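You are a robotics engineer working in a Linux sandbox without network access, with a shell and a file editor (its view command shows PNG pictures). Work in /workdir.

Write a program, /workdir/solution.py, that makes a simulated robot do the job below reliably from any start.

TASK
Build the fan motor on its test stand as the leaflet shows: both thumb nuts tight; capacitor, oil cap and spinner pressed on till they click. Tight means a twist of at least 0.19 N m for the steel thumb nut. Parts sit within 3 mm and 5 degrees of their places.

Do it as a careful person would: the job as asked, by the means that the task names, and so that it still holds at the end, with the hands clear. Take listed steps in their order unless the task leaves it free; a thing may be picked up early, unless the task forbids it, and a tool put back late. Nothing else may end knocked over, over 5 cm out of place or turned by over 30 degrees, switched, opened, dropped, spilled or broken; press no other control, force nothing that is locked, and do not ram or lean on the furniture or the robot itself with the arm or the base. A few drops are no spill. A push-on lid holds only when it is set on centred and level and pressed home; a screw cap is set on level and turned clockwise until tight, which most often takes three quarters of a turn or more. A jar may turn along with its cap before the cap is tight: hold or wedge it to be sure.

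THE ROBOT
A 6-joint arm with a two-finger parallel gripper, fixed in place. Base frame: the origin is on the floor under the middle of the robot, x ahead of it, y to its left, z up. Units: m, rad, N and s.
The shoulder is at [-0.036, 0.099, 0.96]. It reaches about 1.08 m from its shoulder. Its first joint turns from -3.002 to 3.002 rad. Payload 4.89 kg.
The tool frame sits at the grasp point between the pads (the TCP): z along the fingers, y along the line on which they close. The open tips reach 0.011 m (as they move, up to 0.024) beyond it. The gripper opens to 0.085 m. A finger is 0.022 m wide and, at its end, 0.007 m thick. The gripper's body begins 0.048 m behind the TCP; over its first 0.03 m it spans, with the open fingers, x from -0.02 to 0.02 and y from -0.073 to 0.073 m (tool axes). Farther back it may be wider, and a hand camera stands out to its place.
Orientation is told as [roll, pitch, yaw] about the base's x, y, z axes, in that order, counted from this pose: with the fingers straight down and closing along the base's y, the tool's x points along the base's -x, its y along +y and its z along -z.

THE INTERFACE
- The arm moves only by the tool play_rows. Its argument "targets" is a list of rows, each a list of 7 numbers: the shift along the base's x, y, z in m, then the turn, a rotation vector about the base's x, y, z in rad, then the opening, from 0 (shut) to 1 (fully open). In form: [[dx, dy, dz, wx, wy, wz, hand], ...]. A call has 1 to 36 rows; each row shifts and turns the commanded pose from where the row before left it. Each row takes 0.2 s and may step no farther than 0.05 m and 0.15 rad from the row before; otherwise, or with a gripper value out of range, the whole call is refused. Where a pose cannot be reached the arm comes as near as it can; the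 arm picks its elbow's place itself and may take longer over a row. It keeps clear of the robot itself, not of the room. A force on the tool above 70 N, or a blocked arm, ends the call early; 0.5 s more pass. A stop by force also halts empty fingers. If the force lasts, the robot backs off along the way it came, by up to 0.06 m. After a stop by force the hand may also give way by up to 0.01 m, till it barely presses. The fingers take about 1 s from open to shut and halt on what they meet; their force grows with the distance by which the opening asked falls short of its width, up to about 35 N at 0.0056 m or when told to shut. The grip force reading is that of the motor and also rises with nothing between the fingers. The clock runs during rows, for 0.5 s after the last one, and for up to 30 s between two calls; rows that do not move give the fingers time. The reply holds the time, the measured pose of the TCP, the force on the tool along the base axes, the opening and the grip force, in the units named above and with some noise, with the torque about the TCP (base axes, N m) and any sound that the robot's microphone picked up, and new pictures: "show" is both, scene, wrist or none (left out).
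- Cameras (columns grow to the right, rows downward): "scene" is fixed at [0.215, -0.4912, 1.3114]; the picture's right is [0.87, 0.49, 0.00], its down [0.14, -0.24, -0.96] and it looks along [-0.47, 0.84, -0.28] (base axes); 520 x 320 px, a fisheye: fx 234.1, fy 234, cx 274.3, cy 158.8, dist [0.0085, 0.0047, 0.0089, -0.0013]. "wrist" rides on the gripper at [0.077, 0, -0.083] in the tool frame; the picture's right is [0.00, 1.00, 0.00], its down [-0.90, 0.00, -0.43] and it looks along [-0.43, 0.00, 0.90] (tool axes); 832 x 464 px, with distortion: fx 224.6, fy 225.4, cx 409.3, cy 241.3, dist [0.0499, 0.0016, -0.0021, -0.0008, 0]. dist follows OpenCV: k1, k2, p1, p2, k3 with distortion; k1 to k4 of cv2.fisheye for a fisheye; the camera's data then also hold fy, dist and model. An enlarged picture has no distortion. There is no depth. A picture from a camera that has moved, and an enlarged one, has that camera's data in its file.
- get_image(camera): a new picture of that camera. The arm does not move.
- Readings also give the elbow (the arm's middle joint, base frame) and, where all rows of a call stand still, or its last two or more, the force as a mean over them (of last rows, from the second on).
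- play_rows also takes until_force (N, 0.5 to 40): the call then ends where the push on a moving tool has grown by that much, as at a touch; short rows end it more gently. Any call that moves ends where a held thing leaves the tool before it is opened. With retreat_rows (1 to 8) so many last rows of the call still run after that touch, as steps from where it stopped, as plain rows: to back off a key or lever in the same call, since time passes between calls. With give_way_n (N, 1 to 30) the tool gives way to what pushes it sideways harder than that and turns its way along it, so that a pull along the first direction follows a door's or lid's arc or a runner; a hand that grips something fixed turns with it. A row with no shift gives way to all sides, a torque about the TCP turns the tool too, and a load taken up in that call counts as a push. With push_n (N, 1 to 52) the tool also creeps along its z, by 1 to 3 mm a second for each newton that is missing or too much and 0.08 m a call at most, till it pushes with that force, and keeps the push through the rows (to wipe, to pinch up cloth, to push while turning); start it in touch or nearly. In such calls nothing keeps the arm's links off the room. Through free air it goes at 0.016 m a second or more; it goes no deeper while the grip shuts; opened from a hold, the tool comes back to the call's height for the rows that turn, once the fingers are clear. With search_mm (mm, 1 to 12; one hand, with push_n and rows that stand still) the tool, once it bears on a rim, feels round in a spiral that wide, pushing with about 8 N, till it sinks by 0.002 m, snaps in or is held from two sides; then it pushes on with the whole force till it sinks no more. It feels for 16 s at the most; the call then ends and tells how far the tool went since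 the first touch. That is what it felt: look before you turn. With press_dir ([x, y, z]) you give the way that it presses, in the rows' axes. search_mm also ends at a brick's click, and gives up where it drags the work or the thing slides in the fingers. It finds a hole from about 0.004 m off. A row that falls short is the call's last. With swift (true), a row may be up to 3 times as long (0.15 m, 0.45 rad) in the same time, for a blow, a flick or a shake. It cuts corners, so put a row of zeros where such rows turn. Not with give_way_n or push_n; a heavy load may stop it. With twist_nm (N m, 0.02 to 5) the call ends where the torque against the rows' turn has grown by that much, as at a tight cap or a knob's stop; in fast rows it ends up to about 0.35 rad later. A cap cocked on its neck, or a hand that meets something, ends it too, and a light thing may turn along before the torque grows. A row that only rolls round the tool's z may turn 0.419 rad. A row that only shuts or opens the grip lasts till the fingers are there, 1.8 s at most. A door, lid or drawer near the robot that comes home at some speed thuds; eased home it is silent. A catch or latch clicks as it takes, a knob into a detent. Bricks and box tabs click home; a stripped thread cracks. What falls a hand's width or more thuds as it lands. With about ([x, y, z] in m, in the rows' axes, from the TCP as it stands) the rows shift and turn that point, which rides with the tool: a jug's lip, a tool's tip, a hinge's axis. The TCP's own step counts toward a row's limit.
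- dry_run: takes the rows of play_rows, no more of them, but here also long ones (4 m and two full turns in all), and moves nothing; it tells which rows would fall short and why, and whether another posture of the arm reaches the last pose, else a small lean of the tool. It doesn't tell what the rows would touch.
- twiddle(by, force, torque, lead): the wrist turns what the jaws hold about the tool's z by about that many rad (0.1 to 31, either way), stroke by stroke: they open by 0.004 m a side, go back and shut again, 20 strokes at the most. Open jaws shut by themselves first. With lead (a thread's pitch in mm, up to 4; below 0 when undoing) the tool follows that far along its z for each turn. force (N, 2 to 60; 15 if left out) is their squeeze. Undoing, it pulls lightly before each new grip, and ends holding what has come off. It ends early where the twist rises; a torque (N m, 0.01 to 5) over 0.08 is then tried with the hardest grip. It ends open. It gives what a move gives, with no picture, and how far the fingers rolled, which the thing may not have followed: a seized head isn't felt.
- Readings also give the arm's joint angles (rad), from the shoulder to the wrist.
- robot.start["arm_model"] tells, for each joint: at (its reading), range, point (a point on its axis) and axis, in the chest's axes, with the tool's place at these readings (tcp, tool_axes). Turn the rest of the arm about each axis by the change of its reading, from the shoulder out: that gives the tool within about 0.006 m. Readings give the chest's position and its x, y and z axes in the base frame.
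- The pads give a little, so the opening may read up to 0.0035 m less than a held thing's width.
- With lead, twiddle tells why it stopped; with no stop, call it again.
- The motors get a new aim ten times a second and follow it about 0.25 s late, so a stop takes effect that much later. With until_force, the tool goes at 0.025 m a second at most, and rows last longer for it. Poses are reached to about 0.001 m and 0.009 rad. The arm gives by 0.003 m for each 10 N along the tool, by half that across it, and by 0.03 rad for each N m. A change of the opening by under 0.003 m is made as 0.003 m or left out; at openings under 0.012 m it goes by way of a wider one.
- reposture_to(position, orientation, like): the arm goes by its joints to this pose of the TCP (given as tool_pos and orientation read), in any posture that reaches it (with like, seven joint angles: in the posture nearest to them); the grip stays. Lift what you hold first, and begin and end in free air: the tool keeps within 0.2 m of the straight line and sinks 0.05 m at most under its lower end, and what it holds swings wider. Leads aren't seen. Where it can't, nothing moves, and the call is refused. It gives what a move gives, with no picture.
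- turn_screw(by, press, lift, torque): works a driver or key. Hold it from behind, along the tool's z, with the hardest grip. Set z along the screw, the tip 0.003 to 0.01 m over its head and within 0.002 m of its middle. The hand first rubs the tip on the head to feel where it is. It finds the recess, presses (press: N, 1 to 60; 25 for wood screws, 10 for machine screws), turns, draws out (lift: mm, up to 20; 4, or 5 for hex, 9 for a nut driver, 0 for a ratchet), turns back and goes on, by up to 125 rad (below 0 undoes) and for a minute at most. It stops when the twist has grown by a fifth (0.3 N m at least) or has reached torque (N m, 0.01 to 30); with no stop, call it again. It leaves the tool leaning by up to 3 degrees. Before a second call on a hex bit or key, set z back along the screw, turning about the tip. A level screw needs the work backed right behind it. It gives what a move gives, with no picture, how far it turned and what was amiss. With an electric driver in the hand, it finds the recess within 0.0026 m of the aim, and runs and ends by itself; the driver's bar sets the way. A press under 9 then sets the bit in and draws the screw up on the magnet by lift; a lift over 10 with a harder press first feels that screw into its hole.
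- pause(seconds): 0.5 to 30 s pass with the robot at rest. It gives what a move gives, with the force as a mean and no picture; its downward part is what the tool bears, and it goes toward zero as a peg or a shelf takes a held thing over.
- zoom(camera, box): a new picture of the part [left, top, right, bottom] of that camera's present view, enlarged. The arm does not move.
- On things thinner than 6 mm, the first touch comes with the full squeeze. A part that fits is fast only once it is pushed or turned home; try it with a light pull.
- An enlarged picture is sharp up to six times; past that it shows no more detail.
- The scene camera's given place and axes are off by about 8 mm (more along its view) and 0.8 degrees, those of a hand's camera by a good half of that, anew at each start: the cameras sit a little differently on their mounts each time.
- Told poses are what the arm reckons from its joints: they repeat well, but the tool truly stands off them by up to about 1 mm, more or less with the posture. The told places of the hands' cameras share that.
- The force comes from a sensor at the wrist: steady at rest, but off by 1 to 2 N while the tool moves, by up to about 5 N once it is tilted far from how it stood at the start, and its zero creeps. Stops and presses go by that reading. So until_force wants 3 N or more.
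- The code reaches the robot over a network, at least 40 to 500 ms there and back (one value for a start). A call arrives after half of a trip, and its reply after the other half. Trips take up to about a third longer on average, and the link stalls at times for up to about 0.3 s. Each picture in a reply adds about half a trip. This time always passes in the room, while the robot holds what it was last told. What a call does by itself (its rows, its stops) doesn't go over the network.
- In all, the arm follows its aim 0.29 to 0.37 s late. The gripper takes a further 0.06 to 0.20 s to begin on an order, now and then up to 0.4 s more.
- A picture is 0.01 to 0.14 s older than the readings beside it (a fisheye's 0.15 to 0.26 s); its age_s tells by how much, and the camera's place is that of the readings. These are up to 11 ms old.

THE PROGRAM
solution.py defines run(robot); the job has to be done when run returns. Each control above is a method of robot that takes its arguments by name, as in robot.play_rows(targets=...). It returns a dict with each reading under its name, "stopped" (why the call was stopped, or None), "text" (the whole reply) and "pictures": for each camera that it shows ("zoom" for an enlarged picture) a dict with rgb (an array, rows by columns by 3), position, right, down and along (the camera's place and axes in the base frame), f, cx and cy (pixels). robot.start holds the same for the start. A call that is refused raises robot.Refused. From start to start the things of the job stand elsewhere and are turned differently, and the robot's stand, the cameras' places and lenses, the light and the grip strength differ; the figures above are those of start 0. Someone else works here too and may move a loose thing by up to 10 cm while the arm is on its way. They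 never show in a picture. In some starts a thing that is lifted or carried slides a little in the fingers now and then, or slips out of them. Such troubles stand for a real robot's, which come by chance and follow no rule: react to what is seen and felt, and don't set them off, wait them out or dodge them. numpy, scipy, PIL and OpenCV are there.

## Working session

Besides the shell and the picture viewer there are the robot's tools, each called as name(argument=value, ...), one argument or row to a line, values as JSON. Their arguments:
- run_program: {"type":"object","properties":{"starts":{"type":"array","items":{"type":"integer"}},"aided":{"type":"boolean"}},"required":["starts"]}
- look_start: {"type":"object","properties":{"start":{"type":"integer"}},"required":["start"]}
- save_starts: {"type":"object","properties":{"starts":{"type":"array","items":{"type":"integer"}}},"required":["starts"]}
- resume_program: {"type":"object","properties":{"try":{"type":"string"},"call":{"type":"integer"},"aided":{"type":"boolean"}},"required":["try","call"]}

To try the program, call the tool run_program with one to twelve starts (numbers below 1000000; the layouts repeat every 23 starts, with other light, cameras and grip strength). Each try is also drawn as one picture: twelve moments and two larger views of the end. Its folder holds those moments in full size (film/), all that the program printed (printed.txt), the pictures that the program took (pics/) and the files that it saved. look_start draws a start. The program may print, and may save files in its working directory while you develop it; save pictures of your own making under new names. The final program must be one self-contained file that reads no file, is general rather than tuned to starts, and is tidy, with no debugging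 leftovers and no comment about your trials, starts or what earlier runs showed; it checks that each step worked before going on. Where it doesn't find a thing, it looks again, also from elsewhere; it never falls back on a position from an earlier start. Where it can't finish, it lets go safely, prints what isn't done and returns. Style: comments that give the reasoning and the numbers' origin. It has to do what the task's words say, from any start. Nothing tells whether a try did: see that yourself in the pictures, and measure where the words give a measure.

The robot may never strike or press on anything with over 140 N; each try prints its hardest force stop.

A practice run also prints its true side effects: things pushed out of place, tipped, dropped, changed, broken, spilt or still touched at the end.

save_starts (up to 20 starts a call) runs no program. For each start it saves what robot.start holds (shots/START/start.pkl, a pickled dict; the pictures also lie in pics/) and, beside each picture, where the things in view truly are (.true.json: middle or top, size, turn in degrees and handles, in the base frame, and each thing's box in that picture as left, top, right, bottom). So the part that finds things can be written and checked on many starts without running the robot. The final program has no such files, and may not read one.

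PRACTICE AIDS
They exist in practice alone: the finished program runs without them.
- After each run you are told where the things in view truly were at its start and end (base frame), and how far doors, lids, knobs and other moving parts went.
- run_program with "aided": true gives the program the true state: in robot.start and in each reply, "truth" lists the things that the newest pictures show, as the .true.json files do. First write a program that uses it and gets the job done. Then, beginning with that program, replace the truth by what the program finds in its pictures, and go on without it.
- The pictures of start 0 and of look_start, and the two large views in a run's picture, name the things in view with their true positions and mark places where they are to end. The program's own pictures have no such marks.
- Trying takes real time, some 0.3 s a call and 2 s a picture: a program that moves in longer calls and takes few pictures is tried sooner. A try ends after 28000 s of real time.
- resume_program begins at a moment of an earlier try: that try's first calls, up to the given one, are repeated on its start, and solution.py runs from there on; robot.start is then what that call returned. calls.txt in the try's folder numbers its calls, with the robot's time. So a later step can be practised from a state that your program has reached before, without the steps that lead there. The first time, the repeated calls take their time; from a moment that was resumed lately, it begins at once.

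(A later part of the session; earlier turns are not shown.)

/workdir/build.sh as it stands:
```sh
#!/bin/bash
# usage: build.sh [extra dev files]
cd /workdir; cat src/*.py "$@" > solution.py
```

run_program(
  starts=[1000,1001,1002,1003,1004,1005,1006,1007,1008,1009,1010,1011],
  aided=true,
)

```text
start 1000: the program ran to its end; ended at 296 s after 154 calls; force stops 0; side effects: none; picture: runs/031_start1000/film.png
truly, at the start (base frame, m): motor test stand middle [0.685, 0.627, 0.812], turned -145.0 degrees; rubber mount middle [0.315, 0.728, 0.776], turned -156.0 degrees; rubber mount middle [0.368, 0.689, 0.776], turned 20.0 degrees; red rear bracket middle [0.494, 0.578, 0.776], turned -136.0 degrees; sleeve bearing middle [0.426, 0.667, 0.776], turned 7.0 degrees; felt ring middle [0.378, 0.788, 0.778], turned -45.0 degrees; sleeve bearing middle [0.429, 0.616, 0.776], turned -66.0 degrees; felt ring middle [0.421, 0.746, 0.778], turned -45.0 degrees; wound stator middle [0.567, 0.744, 0.785], turned 55.0 degrees; cage rotor middle [0.816, 0.645, 0.777], turned 23.0 degrees; yellow spacer middle [0.8, 0.464, 0.774], turned -160.0 degrees; silver front bracket middle [0.453, 0.827, 0.782], turned -45.0 degrees; teal fan blade middle [0.987, 0.376, 0.783], turned -81.0 degrees; steel thumb nut middle [0.751, 0.413, 0.778], turned -71.0 degrees; steel thumb nut middle [0.796, 0.38, 0.778], turned -8.0 degrees; black oil cap middle [0.72, 0.324, 0.777], turned -23.0 degrees
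truly, at the end (base frame, m): motor test stand middle [0.685, 0.627, 0.812], turned -145.0 degrees; rubber mount middle [0.714, 0.647, 0.781], turned -152.0 degrees; rubber mount middle [0.368, 0.689, 0.776], turned 20.0 degrees; red rear bracket middle [0.494, 0.578, 0.776], turned -136.0 degrees; sleeve bearing middle [0.426, 0.667, 0.776], turned 7.0 degrees; felt ring middle [0.378, 0.788, 0.778], turned -45.0 degrees; sleeve bearing middle [0.429, 0.616, 0.776], turned -66.0 degrees; felt ring middle [0.421, 0.746, 0.778], turned -45.0 degrees; wound stator middle [0.567, 0.744, 0.785], turned 55.0 degrees; cage rotor middle [0.816, 0.645, 0.777], turned 23.0 degrees; silver front bracket middle [0.453, 0.827, 0.782], turned -45.0 degrees; teal fan blade middle [0.987, 0.376, 0.783], turned -81.0 degrees; steel thumb nut middle [0.751, 0.413, 0.778], turned -71.0 degrees; steel thumb nut middle [0.796, 0.38, 0.778], turned -8.0 degrees; black oil cap middle [0.72, 0.324, 0.777], turned -23.0 degrees; cream spinner middle [0.823, 0.217, 0.779], turned -29.0 degrees
capacitor fitted
rubber mount fitted

start 1001: the program ran to its end; ended at 486 s after 228 calls; force stops 0; side effects: none; picture: runs/031_start1001/film.png
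truly, at the start (base frame, m): motor test stand middle [0.526, 0.509, 0.812], turned 32.0 degrees; rubber mount middle [0.398, 0.746, 0.776], turned 162.0 degrees; rubber mount middle [0.544, 0.72, 0.77], turned 115.0 degrees; red rear bracket middle [0.403, 0.623, 0.787], turned 146.0 degrees; sleeve bearing middle [0.371, 0.544, 0.767], turned -157.0 degrees; sleeve bearing middle [0.335, 0.594, 0.776], turned -66.0 degrees; felt ring middle [0.315, 0.711, 0.778], turned -45.0 degrees; wound stator middle [0.465, 0.692, 0.785], turned 36.0 degrees; cage rotor middle [0.804, 0.599, 0.777], turned 141.0 degrees; yellow spacer middle [0.667, 0.506, 0.766], turned 48.0 degrees; silver front bracket middle [0.352, 0.848, 0.779], turned -63.0 degrees; teal fan blade middle [0.832, 0.425, 0.783], turned 125.0 degrees; steel thumb nut middle [0.639, 0.389, 0.778], turned -35.0 degrees; steel thumb nut middle [0.798, 0.25, 0.77], turned -32.0 degrees; black oil cap middle [0.717, 0.297, 0.777], turned -23.0 degrees; cream spinner middle [0.714, 0.183, 0.774], turned 33.0 degrees
truly, at the end (base frame, m): motor test stand middle [0.526, 0.509, 0.812], turned 32.0 degrees; rubber mount middle [0.398, 0.746, 0.776], turned 162.0 degrees; rubber mount middle [0.496, 0.489, 0.781], turned 132.0 degrees; red rear bracket middle [0.403, 0.623, 0.787], turned 146.0 degrees; sleeve bearing middle [0.371, 0.544, 0.767], turned -157.0 degrees; felt ring middle [0.272, 0.753, 0.778], turned -45.0 degrees; sleeve bearing middle [0.335, 0.594, 0.776], turned -66.0 degrees; felt ring middle [0.315, 0.711, 0.778], turned -45.0 degrees; wound stator middle [0.465, 0.692, 0.785], turned 36.0 degrees; cage rotor middle [0.804, 0.599, 0.777], turned 141.0 degrees; yellow spacer middle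 [0.667, 0.506, 0.766], turned 48.0 degrees; silver front bracket middle [0.352, 0.848, 0.779], turned -63.0 degrees; teal fan blade middle [0.832, 0.425, 0.783], turned 125.0 degrees; steel thumb nut middle [0.639, 0.389, 0.778], turned -35.0 degrees; steel thumb nut middle [0.798, 0.25, 0.77], turned -32.0 degrees; black oil cap middle [0.717, 0.297, 0.777], turned -23.0 degrees
capacitor fitted
rubber mount fitted

start 1002: the program ran to its end; ended at 322 s after 160 calls; force stops 0; side effects: none; picture: runs/031_start1002/film.png
truly, at the start (base frame, m): motor test stand middle [0.593, 0.51, 0.812], turned -146.0 degrees; rubber mount middle [0.332, 0.507, 0.776], turned -158.0 degrees; rubber mount middle [0.354, 0.477, 0.776], turned 119.0 degrees; red rear bracket middle [0.419, 0.54, 0.782], turned 11.0 degrees; sleeve bearing middle [0.392, 0.81, 0.768], turned -44.0 degrees; felt ring middle [0.272, 0.682, 0.778], turned -45.0 degrees; sleeve bearing middle [0.523, 0.617, 0.767], turned -15.0 degrees; felt ring middle [0.315, 0.64, 0.778], turned -45.0 degrees; wound stator middle [0.449, 0.647, 0.785], turned -45.0 degrees; cage rotor middle [0.748, 0.428, 0.829], turned -146.0 degrees; yellow spacer middle [0.636, 0.412, 0.765], turned -15.0 degrees; silver front bracket middle [0.346, 0.721, 0.782], turned -45.0 degrees; teal fan blade middle [0.841, 0.253, 0.783], turned 142.0 degrees; steel thumb nut middle [0.589, 0.308, 0.778], turned -122.0 degrees; steel thumb nut middle [0.703, 0.222, 0.778], turned -116.0 degrees; black oil cap middle [0.662, 0.151, 0.777], turned 179.0 degrees
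truly, at the end (base frame, m): motor test stand middle [0.593, 0.511, 0.812], turned -146.0 degrees; rubber mount middle [0.332, 0.507, 0.776], turned -158.0 degrees; rubber mount middle [0.623, 0.531, 0.781], turned -140.0 degrees; red rear bracket middle [0.419, 0.54, 0.782], turned 11.0 degrees; sleeve bearing middle [0.392, 0.81, 0.768], turned -44.0 degrees; felt ring middle [0.272, 0.682, 0.778], turned -45.0 degrees; sleeve bearing middle [0.523, 0.617, 0.767], turned -15.0 degrees; felt ring middle [0.315, 0.64, 0.778], turned -45.0 degrees; wound stator middle [0.449, 0.647, 0.785], turned -45.0 degrees; cage rotor middle [0.748, 0.428, 0.829], turned -146.0 degrees; yellow spacer middle [0.636, 0.412, 0.765], turned -15.0 degrees; silver front bracket middle [0.346, 0.721, 0.782], turned -45.0 degrees; teal fan blade middle [0.841, 0.253, 0.783], turned 142.0 degrees; steel thumb nut middle [0.589, 0.308, 0.778], turned -122.0 degrees; steel thumb nut middle [0.703, 0.222, 0.778], turned -116.0 degrees; black oil cap middle [0.662, 0.151, 0.777], turned 179.0 degrees
capacitor fitted
rubber mount fitted

start 1003: the program ran to its end; ended at 344 s after 160 calls; force stops 0; side effects: none; picture: runs/031_start1003/film.png
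truly, at the start (base frame, m): motor test stand middle [0.605, 0.546, 0.812], turned -133.0 degrees; rubber mount middle [0.261, 0.672, 0.776], turned -45.0 degrees; rubber mount middle [0.307, 0.641, 0.776], turned -57.0 degrees; red rear bracket middle [0.434, 0.632, 0.787], turned 104.0 degrees; sleeve bearing middle [0.327, 0.582, 0.776], turned -116.0 degrees; felt ring middle [0.307, 0.718, 0.778], turned -45.0 degrees; sleeve bearing middle [0.418, 0.55, 0.776], turned -25.0 degrees; felt ring middle [0.35, 0.675, 0.778], turned -45.0 degrees; wound stator middle [0.505, 0.711, 0.785], turned 114.0 degrees; cage rotor middle [0.721, 0.556, 0.777], turned -156.0 degrees; yellow spacer middle [0.712, 0.543, 0.765], turned 48.0 degrees; silver front bracket middle [0.382, 0.757, 0.782], turned -45.0 degrees; teal fan blade middle [0.883, 0.351, 0.783], turned 48.0 degrees; steel thumb nut middle [0.558, 0.367, 0.769], turned -148.0 degrees; steel thumb nut middle [0.668, 0.256, 0.778], turned 119.0 degrees; black oil cap middle [0.81, 0.195, 0.775], turned -92.0 degrees
truly, at the end (base frame, m): motor test stand middle [0.605, 0.546, 0.812], turned -133.0 degrees; rubber mount middle [0.261, 0.672, 0.776], turned -45.0 degrees; rubber mount middle [0.629, 0.573, 0.781], turned 157.0 degrees; red rear bracket middle [0.434, 0.632, 0.787], turned 104.0 degrees; sleeve bearing middle [0.327, 0.582, 0.776], turned -116.0 degrees; felt ring middle [0.307, 0.718, 0.778], turned -45.0 degrees; sleeve bearing middle [0.418, 0.55, 0.776], turned -25.0 degrees; felt ring middle [0.35, 0.675, 0.778], turned -45.0 degrees; wound stator middle [0.505, 0.711, 0.785], turned 114.0 degrees; cage rotor middle [0.721, 0.556, 0.777], turned -156.0 degrees; yellow spacer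 middle [0.712, 0.543, 0.765], turned 48.0 degrees; silver front bracket middle [0.382, 0.757, 0.782], turned -45.0 degrees; teal fan blade middle [0.883, 0.351, 0.783], turned 48.0 degrees; steel thumb nut middle [0.558, 0.367, 0.769], turned -148.0 degrees; steel thumb nut middle [0.668, 0.256, 0.778], turned 119.0 degrees; black oil cap middle [0.81, 0.195, 0.775], turned -92.0 degrees
capacitor: it slipped out of the fingers; trying again
capacitor fitted
rubber mount fitted

start 1004: the program ran to its end; ended at 287 s after 138 calls; force stops 0; side effects: none; picture: runs/031_start1004/film.png
truly, at the start (base frame, m): motor test stand middle [0.542, 0.621, 0.812], turned -139.0 degrees; rubber mount middle [0.482, 0.709, 0.767], turned 149.0 degrees; rubber mount middle [0.402, 0.757, 0.776], turned -96.0 degrees; red rear bracket middle [0.258, 0.717, 0.783], turned 175.0 degrees; sleeve bearing middle [0.23, 0.79, 0.776], turned -116.0 degrees; felt ring middle [0.272, 0.824, 0.778], turned -45.0 degrees; sleeve bearing middle [0.385, 0.801, 0.776], turned 87.0 degrees; felt ring middle [0.315, 0.781, 0.778], turned -45.0 degrees; wound stator middle [0.454, 0.853, 0.785], turned -37.0 degrees; cage rotor middle [0.648, 0.555, 0.82], turned -18.0 degrees; yellow spacer middle [0.707, 0.635, 0.765], turned 178.0 degrees; silver front bracket middle [0.325, 0.884, 0.779], turned 146.0 degrees; teal fan blade middle [0.817, 0.484, 0.783], turned 46.0 degrees; steel thumb nut middle [0.632, 0.477, 0.778], turned -77.0 degrees; steel thumb nut middle [0.752, 0.322, 0.778], turned -156.0 degrees; black oil cap middle [0.738, 0.401, 0.777], turned -113.0 degrees
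truly, at the end (base frame, m): motor test stand middle [0.542, 0.621, 0.812], turned -139.0 degrees; rubber mount middle [0.482, 0.709, 0.767], turned 149.0 degrees; rubber mount middle [0.569, 0.645, 0.781], turned -108.0 degrees; red rear bracket middle [0.258, 0.717, 0.783], turned 175.0 degrees; sleeve bearing middle [0.23, 0.79, 0.776], turned -116.0 degrees; felt ring middle [0.272, 0.824, 0.778], turned -45.0 degrees; felt ring middle [0.315, 0.781, 0.778], turned -45.0 degrees; wound stator middle [0.454, 0.853, 0.785], turned -37.0 degrees; cage rotor middle [0.648, 0.555, 0.82], turned -18.0 degrees; yellow spacer middle [0.707, 0.635, 0.765], turned 178.0 degrees; silver front bracket middle [0.325, 0.884, 0.779], turned 146.0 degrees; teal fan blade middle [0.817, 0.484, 0.783], turned 46.0 degrees; steel thumb nut middle [0.632, 0.477, 0.778], turned -77.0 degrees; steel thumb nut middle [0.752, 0.322, 0.778], turned -156.0 degrees; black oil cap middle [0.738, 0.401, 0.777], turned -113.0 degrees; cream spinner middle [0.699, 0.31, 0.779], turned -42.0 degrees
capacitor fitted
rubber mount fitted

start 1005: the program ran to its end; ended at 330 s after 164 calls; force stops 0; side effects: none; picture: runs/031_start1005/film.png
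truly, at the start (base frame, m): motor test stand middle [0.532, 0.729, 0.812], turned 47.0 degrees; rubber mount middle [0.469, 0.866, 0.768], turned 134.0 degrees; rubber mount middle [0.238, 0.793, 0.776], turned -96.0 degrees; red rear bracket middle [0.343, 0.753, 0.788], turned -45.0 degrees; sleeve bearing middle [0.201, 0.778, 0.776], turned 26.0 degrees; felt ring middle [0.237, 0.859, 0.778], turned -45.0 degrees; sleeve bearing middle [0.259, 0.891, 0.776], turned 125.0 degrees; felt ring middle [0.279, 0.817, 0.778], turned -45.0 degrees; wound stator middle [0.394, 0.824, 0.785], turned 29.0 degrees; cage rotor middle [0.753, 0.712, 0.777], turned 136.0 degrees; yellow spacer middle [0.622, 0.572, 0.774], turned 122.0 degrees; silver front bracket middle [0.311, 0.898, 0.782], turned -45.0 degrees; teal fan blade middle [0.775, 0.53, 0.783], turned -135.0 degrees; steel thumb nut middle [0.489, 0.508, 0.769], turned 78.0 degrees; steel thumb nut middle [0.726, 0.377, 0.778], turned -65.0 degrees; black oil cap middle [0.616, 0.405, 0.777], turned 145.0 degrees
truly, at the end (base frame, m): motor test stand middle [0.532, 0.729, 0.812], turned 47.0 degrees; rubber mount middle [0.469, 0.866, 0.768], turned 134.0 degrees; rubber mount middle [0.508, 0.702, 0.781], turned -109.0 degrees; red rear bracket middle [0.343, 0.753, 0.788], turned -45.0 degrees; sleeve bearing middle [0.201, 0.778, 0.776], turned 26.0 degrees; felt ring middle [0.237, 0.859, 0.778], turned -45.0 degrees; sleeve bearing middle [0.259, 0.891, 0.776], turned 125.0 degrees; felt ring middle [0.279, 0.817, 0.778], turned -45.0 degrees; wound stator middle [0.394, 0.824, 0.785], turned 29.0 degrees; cage rotor middle [0.753, 0.712, 0.777], turned 136.0 degrees; yellow spacer middle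 [0.622, 0.572, 0.774], turned 122.0 degrees; silver front bracket middle [0.311, 0.898, 0.782], turned -45.0 degrees; teal fan blade middle [0.775, 0.53, 0.783], turned -135.0 degrees; steel thumb nut middle [0.489, 0.508, 0.769], turned 78.0 degrees; steel thumb nut middle [0.726, 0.377, 0.778], turned -65.0 degrees; black oil cap middle [0.616, 0.405, 0.777], turned 145.0 degrees
capacitor fitted
rubber mount fitted

start 1006: the program ran to its end; ended at 314 s after 154 calls; force stops 0; side effects: none; picture: runs/031_start1006/film.png
truly, at the start (base frame, m): motor test stand middle [0.54, 0.557, 0.812], turned 180.0 degrees; rubber mount middle [0.191, 0.672, 0.776], turned -45.0 degrees; rubber mount middle [0.198, 0.616, 0.768], turned 136.0 degrees; red rear bracket middle [0.322, 0.613, 0.788], turned -47.0 degrees; sleeve bearing middle [0.384, 0.75, 0.776], turned -120.0 degrees; felt ring middle [0.237, 0.718, 0.778], turned -45.0 degrees; sleeve bearing middle [0.417, 0.492, 0.767], turned -120.0 degrees; felt ring middle [0.279, 0.675, 0.778], turned -45.0 degrees; wound stator middle [0.415, 0.661, 0.785], turned 26.0 degrees; cage rotor middle [0.669, 0.481, 0.833], turned 141.0 degrees; yellow spacer middle [0.625, 0.439, 0.774], turned 26.0 degrees; silver front bracket middle [0.311, 0.757, 0.782], turned -45.0 degrees; teal fan blade middle [0.791, 0.396, 0.783], turned -73.0 degrees; steel thumb nut middle [0.495, 0.32, 0.77], turned 37.0 degrees; steel thumb nut middle [0.743, 0.194, 0.77], turned 37.0 degrees; black oil cap middle [0.673, 0.245, 0.777], turned -105.0 degrees
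truly, at the end (base frame, m): motor test stand middle [0.54, 0.557, 0.812], turned 180.0 degrees; rubber mount middle [0.576, 0.557, 0.781], turned -102.0 degrees; rubber mount middle [0.198, 0.616, 0.768], turned 136.0 degrees; red rear bracket middle [0.322, 0.613, 0.788], turned -47.0 degrees; sleeve bearing middle [0.384, 0.75, 0.776], turned -119.0 degrees; felt ring middle [0.237, 0.718, 0.778], turned -45.0 degrees; sleeve bearing middle [0.417, 0.492, 0.767], turned -120.0 degrees; felt ring middle [0.279, 0.675, 0.778], turned -45.0 degrees; wound stator middle [0.415, 0.661, 0.785], turned 26.0 degrees; cage rotor middle [0.669, 0.481, 0.833], turned 141.0 degrees; yellow spacer middle [0.625, 0.439, 0.774], turned 26.0 degrees; silver front bracket middle [0.311, 0.757, 0.782], turned -45.0 degrees; teal fan blade middle [0.791, 0.396, 0.783], turned -73.0 degrees; steel thumb nut middle [0.495, 0.32, 0.77], turned 37.0 degrees; steel thumb nut middle [0.743, 0.194, 0.77], turned 37.0 degrees; black oil cap middle [0.673, 0.245, 0.777], turned -105.0 degrees
capacitor fitted
rubber mount fitted

start 1007: the program ran to its end; ended at 333 s after 154 calls; force stops 0; side effects: none; picture: runs/031_start1007/film.png
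truly, at the start (base frame, m): motor test stand middle [0.527, 0.653, 0.812], turned -75.0 degrees; red rear bracket middle [0.308, 0.718, 0.788], turned -45.0 degrees; sleeve bearing middle [0.335, 0.636, 0.767], turned -165.0 degrees; felt ring middle [0.202, 0.824, 0.778], turned -45.0 degrees; sleeve bearing middle [0.297, 0.61, 0.767], turned 164.0 degrees; felt ring middle [0.244, 0.781, 0.778], turned -45.0 degrees; wound stator middle [0.42, 0.841, 0.784], turned 125.0 degrees; cage rotor middle [0.64, 0.548, 0.832], turned -45.0 degrees; yellow spacer middle [0.614, 0.491, 0.774], turned 62.0 degrees; silver front bracket middle [0.276, 0.863, 0.782], turned -45.0 degrees; teal fan blade middle [0.749, 0.363, 0.783], turned -146.0 degrees; steel thumb nut middle [0.542, 0.44, 0.778], turned -114.0 degrees; steel thumb nut middle [0.809, 0.476, 0.77], turned 111.0 degrees; black oil cap middle [0.58, 0.302, 0.775], turned -159.0 degrees; blue run capacitor middle [0.323, 0.89, 0.782], turned -31.0 degrees; rotor board middle [0.651, 0.431, 0.775], turned -45.0 degrees
truly, at the end (base frame, m): motor test stand middle [0.527, 0.653, 0.812], turned -74.0 degrees; rubber mount middle [0.517, 0.688, 0.781], turned 106.0 degrees; rubber mount middle [0.198, 0.735, 0.776], turned -45.0 degrees; red rear bracket middle [0.308, 0.718, 0.788], turned -45.0 degrees; sleeve bearing middle [0.335, 0.636, 0.767], turned -165.0 degrees; felt ring middle [0.202, 0.824, 0.778], turned -45.0 degrees; sleeve bearing middle [0.297, 0.61, 0.767], turned 164.0 degrees; felt ring middle [0.244, 0.781, 0.778], turned -45.0 degrees; wound stator middle [0.42, 0.841, 0.784], turned 125.0 degrees; cage rotor middle [0.64, 0.548, 0.832], turned -45.0 degrees; yellow spacer middle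 [0.614, 0.491, 0.774], turned 62.0 degrees; silver front bracket middle [0.276, 0.863, 0.782], turned -45.0 degrees; teal fan blade middle [0.749, 0.363, 0.783], turned -146.0 degrees; steel thumb nut middle [0.542, 0.44, 0.778], turned -114.0 degrees; steel thumb nut middle [0.809, 0.476, 0.77], turned 111.0 degrees; black oil cap middle [0.58, 0.302, 0.775], turned -159.0 degrees
truly, parts that move: test block lid turns from 0 (shut) to 100 (open) degrees: -0 at the start, -0 to -0 on the way, -0 at the end
capacitor fitted
rubber mount fitted

start 1008: the program ran to its end; ended at 348 s after 153 calls; force stops 0; side effects: none; picture: runs/031_start1008/film.png
truly, at the start (base frame, m): motor test stand middle [0.584, 0.667, 0.812], turned 53.0 degrees; red rear bracket middle [0.462, 0.734, 0.781], turned -18.0 degrees; sleeve bearing middle [0.552, 0.786, 0.767], turned 1.0 degrees; felt ring middle [0.272, 0.824, 0.778], turned -45.0 degrees; sleeve bearing middle [0.394, 0.63, 0.767], turned -170.0 degrees; felt ring middle [0.314, 0.781, 0.778], turned -45.0 degrees; wound stator middle [0.384, 0.825, 0.785], turned 149.0 degrees; cage rotor middle [0.655, 0.517, 0.829], turned -159.0 degrees; yellow spacer middle [0.665, 0.583, 0.765], turned 125.0 degrees; silver front bracket middle [0.396, 0.947, 0.773], turned 126.0 degrees; teal fan blade middle [0.858, 0.44, 0.783], turned -14.0 degrees; steel thumb nut middle [0.543, 0.483, 0.769], turned 121.0 degrees; steel thumb nut middle [0.655, 0.396, 0.778], turned 124.0 degrees; black oil cap middle [0.673, 0.329, 0.777], turned -46.0 degrees; cream spinner middle [0.831, 0.276, 0.771], turned 73.0 degrees; blue run capacitor middle [0.492, 0.858, 0.773], turned 107.0 degrees
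truly, at the end (base frame, m): motor test stand middle [0.584, 0.667, 0.812], turned 53.0 degrees; rubber mount middle [0.563, 0.638, 0.781], turned 119.0 degrees; rubber mount middle [0.268, 0.735, 0.776], turned -45.0 degrees; red rear bracket middle [0.462, 0.734, 0.781], turned -18.0 degrees; sleeve bearing middle [0.552, 0.786, 0.767], turned 1.0 degrees; felt ring middle [0.272, 0.824, 0.778], turned -45.0 degrees; sleeve bearing middle [0.394, 0.63, 0.767], turned -170.0 degrees; felt ring middle [0.314, 0.781, 0.778], turned -45.0 degrees; wound stator middle [0.384, 0.825, 0.785], turned 149.0 degrees; cage rotor middle [0.655, 0.517, 0.829], turned -159.0 degrees; yellow spacer middle [0.665, 0.583, 0.765], turned 125.0 degrees; silver front bracket middle [0.396, 0.947, 0.773], turned 126.0 degrees; teal fan blade middle [0.858, 0.44, 0.783], turned -14.0 degrees; steel thumb nut middle [0.543, 0.483, 0.769], turned 121.0 degrees; steel thumb nut middle [0.655, 0.396, 0.778], turned 124.0 degrees; black oil cap middle [0.673, 0.329, 0.777], turned -46.0 degrees
capacitor fitted
rubber mount fitted

start 1009: the program ran to its end; ended at 356 s after 163 calls; force stops 0; side effects: none; picture: runs/031_start1009/film.png
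truly, at the start (base frame, m): motor test stand middle [0.482, 0.626, 0.812], turned -138.0 degrees; rubber mount middle [0.118, 0.74, 0.776], turned -45.0 degrees; rubber mount middle [0.286, 0.695, 0.776], turned -47.0 degrees; red rear bracket middle [0.327, 0.641, 0.779], turned 55.0 degrees; sleeve bearing middle [0.214, 0.69, 0.776], turned -128.0 degrees; felt ring middle [0.164, 0.786, 0.778], turned -45.0 degrees; sleeve bearing middle [0.392, 0.803, 0.767], turned 117.0 degrees; felt ring middle [0.207, 0.744, 0.778], turned -45.0 degrees; wound stator middle [0.341, 0.751, 0.785], turned -45.0 degrees; cage rotor middle [0.484, 0.563, 0.778], turned -132.0 degrees; yellow spacer middle [0.575, 0.447, 0.774], turned 83.0 degrees; silver front bracket middle [0.238, 0.825, 0.782], turned -45.0 degrees; teal fan blade middle [0.748, 0.349, 0.783], turned -17.0 degrees; steel thumb nut middle [0.441, 0.453, 0.769], turned -162.0 degrees; steel thumb nut middle [0.542, 0.332, 0.778], turned 155.0 degrees; black oil cap middle [0.563, 0.286, 0.777], turned -43.0 degrees
truly, at the end (base frame, m): motor test stand middle [0.482, 0.626, 0.812], turned -138.0 degrees; rubber mount middle [0.118, 0.74, 0.776], turned -45.0 degrees; rubber mount middle [0.509, 0.65, 0.781], turned 161.0 degrees; red rear bracket middle [0.327, 0.641, 0.779], turned 55.0 degrees; sleeve bearing middle [0.214, 0.69, 0.776], turned -128.0 degrees; felt ring middle [0.164, 0.786, 0.778], turned -45.0 degrees; sleeve bearing middle [0.392, 0.803, 0.767], turned 117.0 degrees; felt ring middle [0.207, 0.744, 0.778], turned -45.0 degrees; wound stator middle [0.341, 0.751, 0.785], turned -45.0 degrees; cage rotor middle [0.786, 0.153, 0.777], turned -79.0 degrees; yellow spacer middle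 [0.575, 0.447, 0.774], turned 83.0 degrees; silver front bracket middle [0.238, 0.825, 0.782], turned -45.0 degrees; teal fan blade middle [0.748, 0.349, 0.783], turned -17.0 degrees; steel thumb nut middle [0.441, 0.453, 0.769], turned -162.0 degrees; steel thumb nut middle [0.542, 0.332, 0.778], turned 155.0 degrees; black oil cap middle [0.563, 0.286, 0.777], turned -43.0 degrees
capacitor fitted
rubber mount fitted

start 1010: the program ran to its end; ended at 432 s after 214 calls; force stops 0; side effects: none; picture: runs/031_start1010/film.png
truly, at the start (base frame, m): motor test stand middle [0.551, 0.609, 0.812], turned -115.0 degrees; rubber mount middle [0.221, 0.787, 0.776], turned -48.0 degrees; rubber mount middle [0.313, 0.738, 0.776], turned -120.0 degrees; red rear bracket middle [0.401, 0.683, 0.784], turned 129.0 degrees; sleeve bearing middle [0.377, 0.777, 0.776], turned 27.0 degrees; felt ring middle [0.269, 0.83, 0.778], turned -48.0 degrees; sleeve bearing middle [0.349, 0.816, 0.776], turned -92.0 degrees; felt ring middle [0.31, 0.786, 0.778], turned -48.0 degrees; wound stator middle [0.479, 0.763, 0.785], turned 67.0 degrees; cage rotor middle [0.612, 0.619, 0.778], turned 45.0 degrees; yellow spacer middle [0.744, 0.588, 0.774], turned -176.0 degrees; silver front bracket middle [0.369, 0.865, 0.782], turned -48.0 degrees; teal fan blade middle [0.867, 0.404, 0.783], turned -20.0 degrees; steel thumb nut middle [0.609, 0.484, 0.778], turned -105.0 degrees; steel thumb nut middle [0.721, 0.498, 0.778], turned 42.0 degrees; black oil cap middle [0.669, 0.281, 0.775], turned -147.0 degrees
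truly, at the end (base frame, m): motor test stand middle [0.551, 0.609, 0.812], turned -115.0 degrees; rubber mount middle [0.221, 0.787, 0.776], turned -48.0 degrees; rubber mount middle [0.567, 0.641, 0.781], turned -119.0 degrees; red rear bracket middle [0.401, 0.683, 0.784], turned 129.0 degrees; felt ring middle [0.269, 0.83, 0.778], turned -48.0 degrees; felt ring middle [0.31, 0.786, 0.778], turned -48.0 degrees; wound stator middle [0.479, 0.763, 0.785], turned 67.0 degrees; cage rotor middle [0.839, 0.215, 0.777], turned 105.0 degrees; yellow spacer middle [0.744, 0.588, 0.774], turned -176.0 degrees; silver front bracket middle [0.369, 0.865, 0.782], turned -48.0 degrees; teal fan blade middle [0.867, 0.404, 0.783], turned -20.0 degrees; steel thumb nut middle [0.609, 0.484, 0.778], turned -105.0 degrees; steel thumb nut middle [0.721, 0.498, 0.778], turned 42.0 degrees; black oil cap middle [0.669, 0.281, 0.775], turned -147.0 degrees; cream spinner middle [0.717, 0.257, 0.779], turned 40.0 degrees; blue run capacitor middle [0.488, 0.567, 0.794], turned -83.0 degrees
capacitor fitted
the rubber mount is not where it was; trying again
rubber mount fitted

start 1011: the program ran to its end; ended at 302 s after 132 calls; force stops 0; side effects: none; picture: runs/031_start1011/film.png
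truly, at the start (base frame, m): motor test stand middle [0.499, 0.602, 0.812], turned 33.0 degrees; rubber mount middle [0.2, 0.631, 0.776], turned 6.0 degrees; rubber mount middle [0.179, 0.68, 0.776], turned 136.0 degrees; red rear bracket middle [0.339, 0.665, 0.786], turned 158.0 degrees; sleeve bearing middle [0.23, 0.779, 0.776], turned 60.0 degrees; felt ring middle [0.202, 0.753, 0.778], turned -45.0 degrees; sleeve bearing middle [0.239, 0.656, 0.776], turned 82.0 degrees; felt ring middle [0.244, 0.711, 0.778], turned -45.0 degrees; wound stator middle [0.411, 0.715, 0.785], turned 121.0 degrees; cage rotor middle [0.687, 0.51, 0.829], turned -35.0 degrees; yellow spacer middle [0.554, 0.489, 0.765], turned 132.0 degrees; silver front bracket middle [0.276, 0.792, 0.782], turned -45.0 degrees; teal fan blade middle [0.813, 0.403, 0.782], turned -7.0 degrees; steel thumb nut middle [0.506, 0.302, 0.77], turned -39.0 degrees; steel thumb nut middle [0.661, 0.276, 0.778], turned -75.0 degrees; black oil cap middle [0.582, 0.334, 0.777], turned 166.0 degrees
truly, at the end (base frame, m): motor test stand middle [0.499, 0.602, 0.812], turned 33.0 degrees; rubber mount middle [0.468, 0.583, 0.781], turned -11.0 degrees; rubber mount middle [0.179, 0.68, 0.776], turned 136.0 degrees; red rear bracket middle [0.339, 0.665, 0.786], turned 158.0 degrees; sleeve bearing middle [0.23, 0.779, 0.776], turned 60.0 degrees; felt ring middle [0.202, 0.753, 0.778], turned -45.0 degrees; sleeve bearing middle [0.239, 0.656, 0.776], turned 82.0 degrees; felt ring middle [0.244, 0.711, 0.778], turned -45.0 degrees; wound stator middle [0.411, 0.715, 0.785], turned 121.0 degrees; cage rotor middle [0.687, 0.51, 0.829], turned -35.0 degrees; yellow spacer middle [0.554, 0.489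, 0.765], turned 132.0 degrees; silver front bracket middle [0.276, 0.792, 0.782], turned -45.0 degrees; teal fan blade middle [0.813, 0.403, 0.782], turned -7.0 degrees; steel thumb nut middle [0.506, 0.302, 0.77], turned -39.0 degrees; steel thumb nut middle [0.661, 0.276, 0.778], turned -75.0 degrees; black oil cap middle [0.582, 0.334, 0.777], turned 166.0 degrees
capacitor fitted
rubber mount fitted
```

```bash
cd /workdir && ./build.sh && awk 'length>120' solution.py | wc -l && wc solution.py && python3 -m py_compile solution.py && echo ok; tail -5 /tmp/mem.txt; sort -k1,1n /tmp/mem.txt | head -3; grep -h mem runs/031_*/trace.txt | tail -5; free -m; ls runs | tail -15
```

```text
0
  2298  15256 117692 solution.py
ok
13:06:58 369 3615 28932
13:07:08 375 3609 28932
13:07:18 370 3614 28932
13:07:28 366 3618 28932
13:07:38 358 3626 28932
12:49:52 344 3640 28932
12:50:02 344 3640 28932
12:50:12 344 3639 28932
  #161 fit DONE rubber mount t350 mem263 cpu12
  #149 fit DONE capacitor t285 mem262 cpu8
  #212 fit DONE rubber mount t427 mem276 cpu21
  #95 fit DONE capacitor t208 mem263 cpu4
  #130 fit DONE rubber mount t296 mem263 cpu14
               total        used        free      shared  buff/cache   available
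Mem:            3984         373        3456          13         391        3610
Swap:              0           0           0
030_start1009
030_start1010
030_start1011
031_start1000
031_start1001
031_start1002
031_start1003
031_start1004
031_start1005
031_start1006
031_start1007
031_start1008
031_start1009
031_start1010
031_start1011
```

```bash
cd /workdir && sort -k3,3n /tmp/mem.txt | head -5; grep -c . /tmp/mem.txt; head -30 solution.py; grep -n "truth\|open(\|pickle" solution.py | head
```

```text
12:53:35 2856 1128 262732
12:53:56 2856 1128 262744
12:53:25 2851 1133 262732
12:53:45 2844 1140 262744
12:53:15 2842 1141 262716
107
"""Builds the fan motor on its test stand, in the order of the leaflet.

The hand camera is calibrated on the marks of the bench top. Each part is found by its colour
and measured by fitting the edges of its shape. A height map of all that was found tells which
grasps and ways are free. Parts are threaded on by touch, and each is looked at in its place
before the next is taken; nuts are checked by their twist, and catches by their click.
"""
from collections import namedtuple
from contextlib import suppress
from functools import cached_property, lru_cache

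import cv2
import numpy as np
from scipy.spatial.transform import Rotation

MM = 1e-3
DEG = np.pi / 180
UP = np.array([0.0, 0.0, 1.0])


class Trouble(Exception):
    """A step cannot be finished."""


class Mishap(Exception):
    """An attempt at a step went wrong; another may do."""


# ------------------------------------------------------------------ geometry
# Poses are 4 x 4 matrices. Most functions take stacks of them as well.
1155:    def in_the_open(self, point):
1160:        return [seed for seed in super().seeds(kind) if self.in_the_open(seed)]
```

```bash
cd /workdir && cp solution.py dev/final_candidate_1.py && (nohup bash -c 'for i in $(seq 1 900); do echo $(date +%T) $(free -m | awk "/Mem/{print \$3, \$7}"); sleep 10; done' > /tmp/mem2.txt 2>&1 &)
```

```text
(no output)
```

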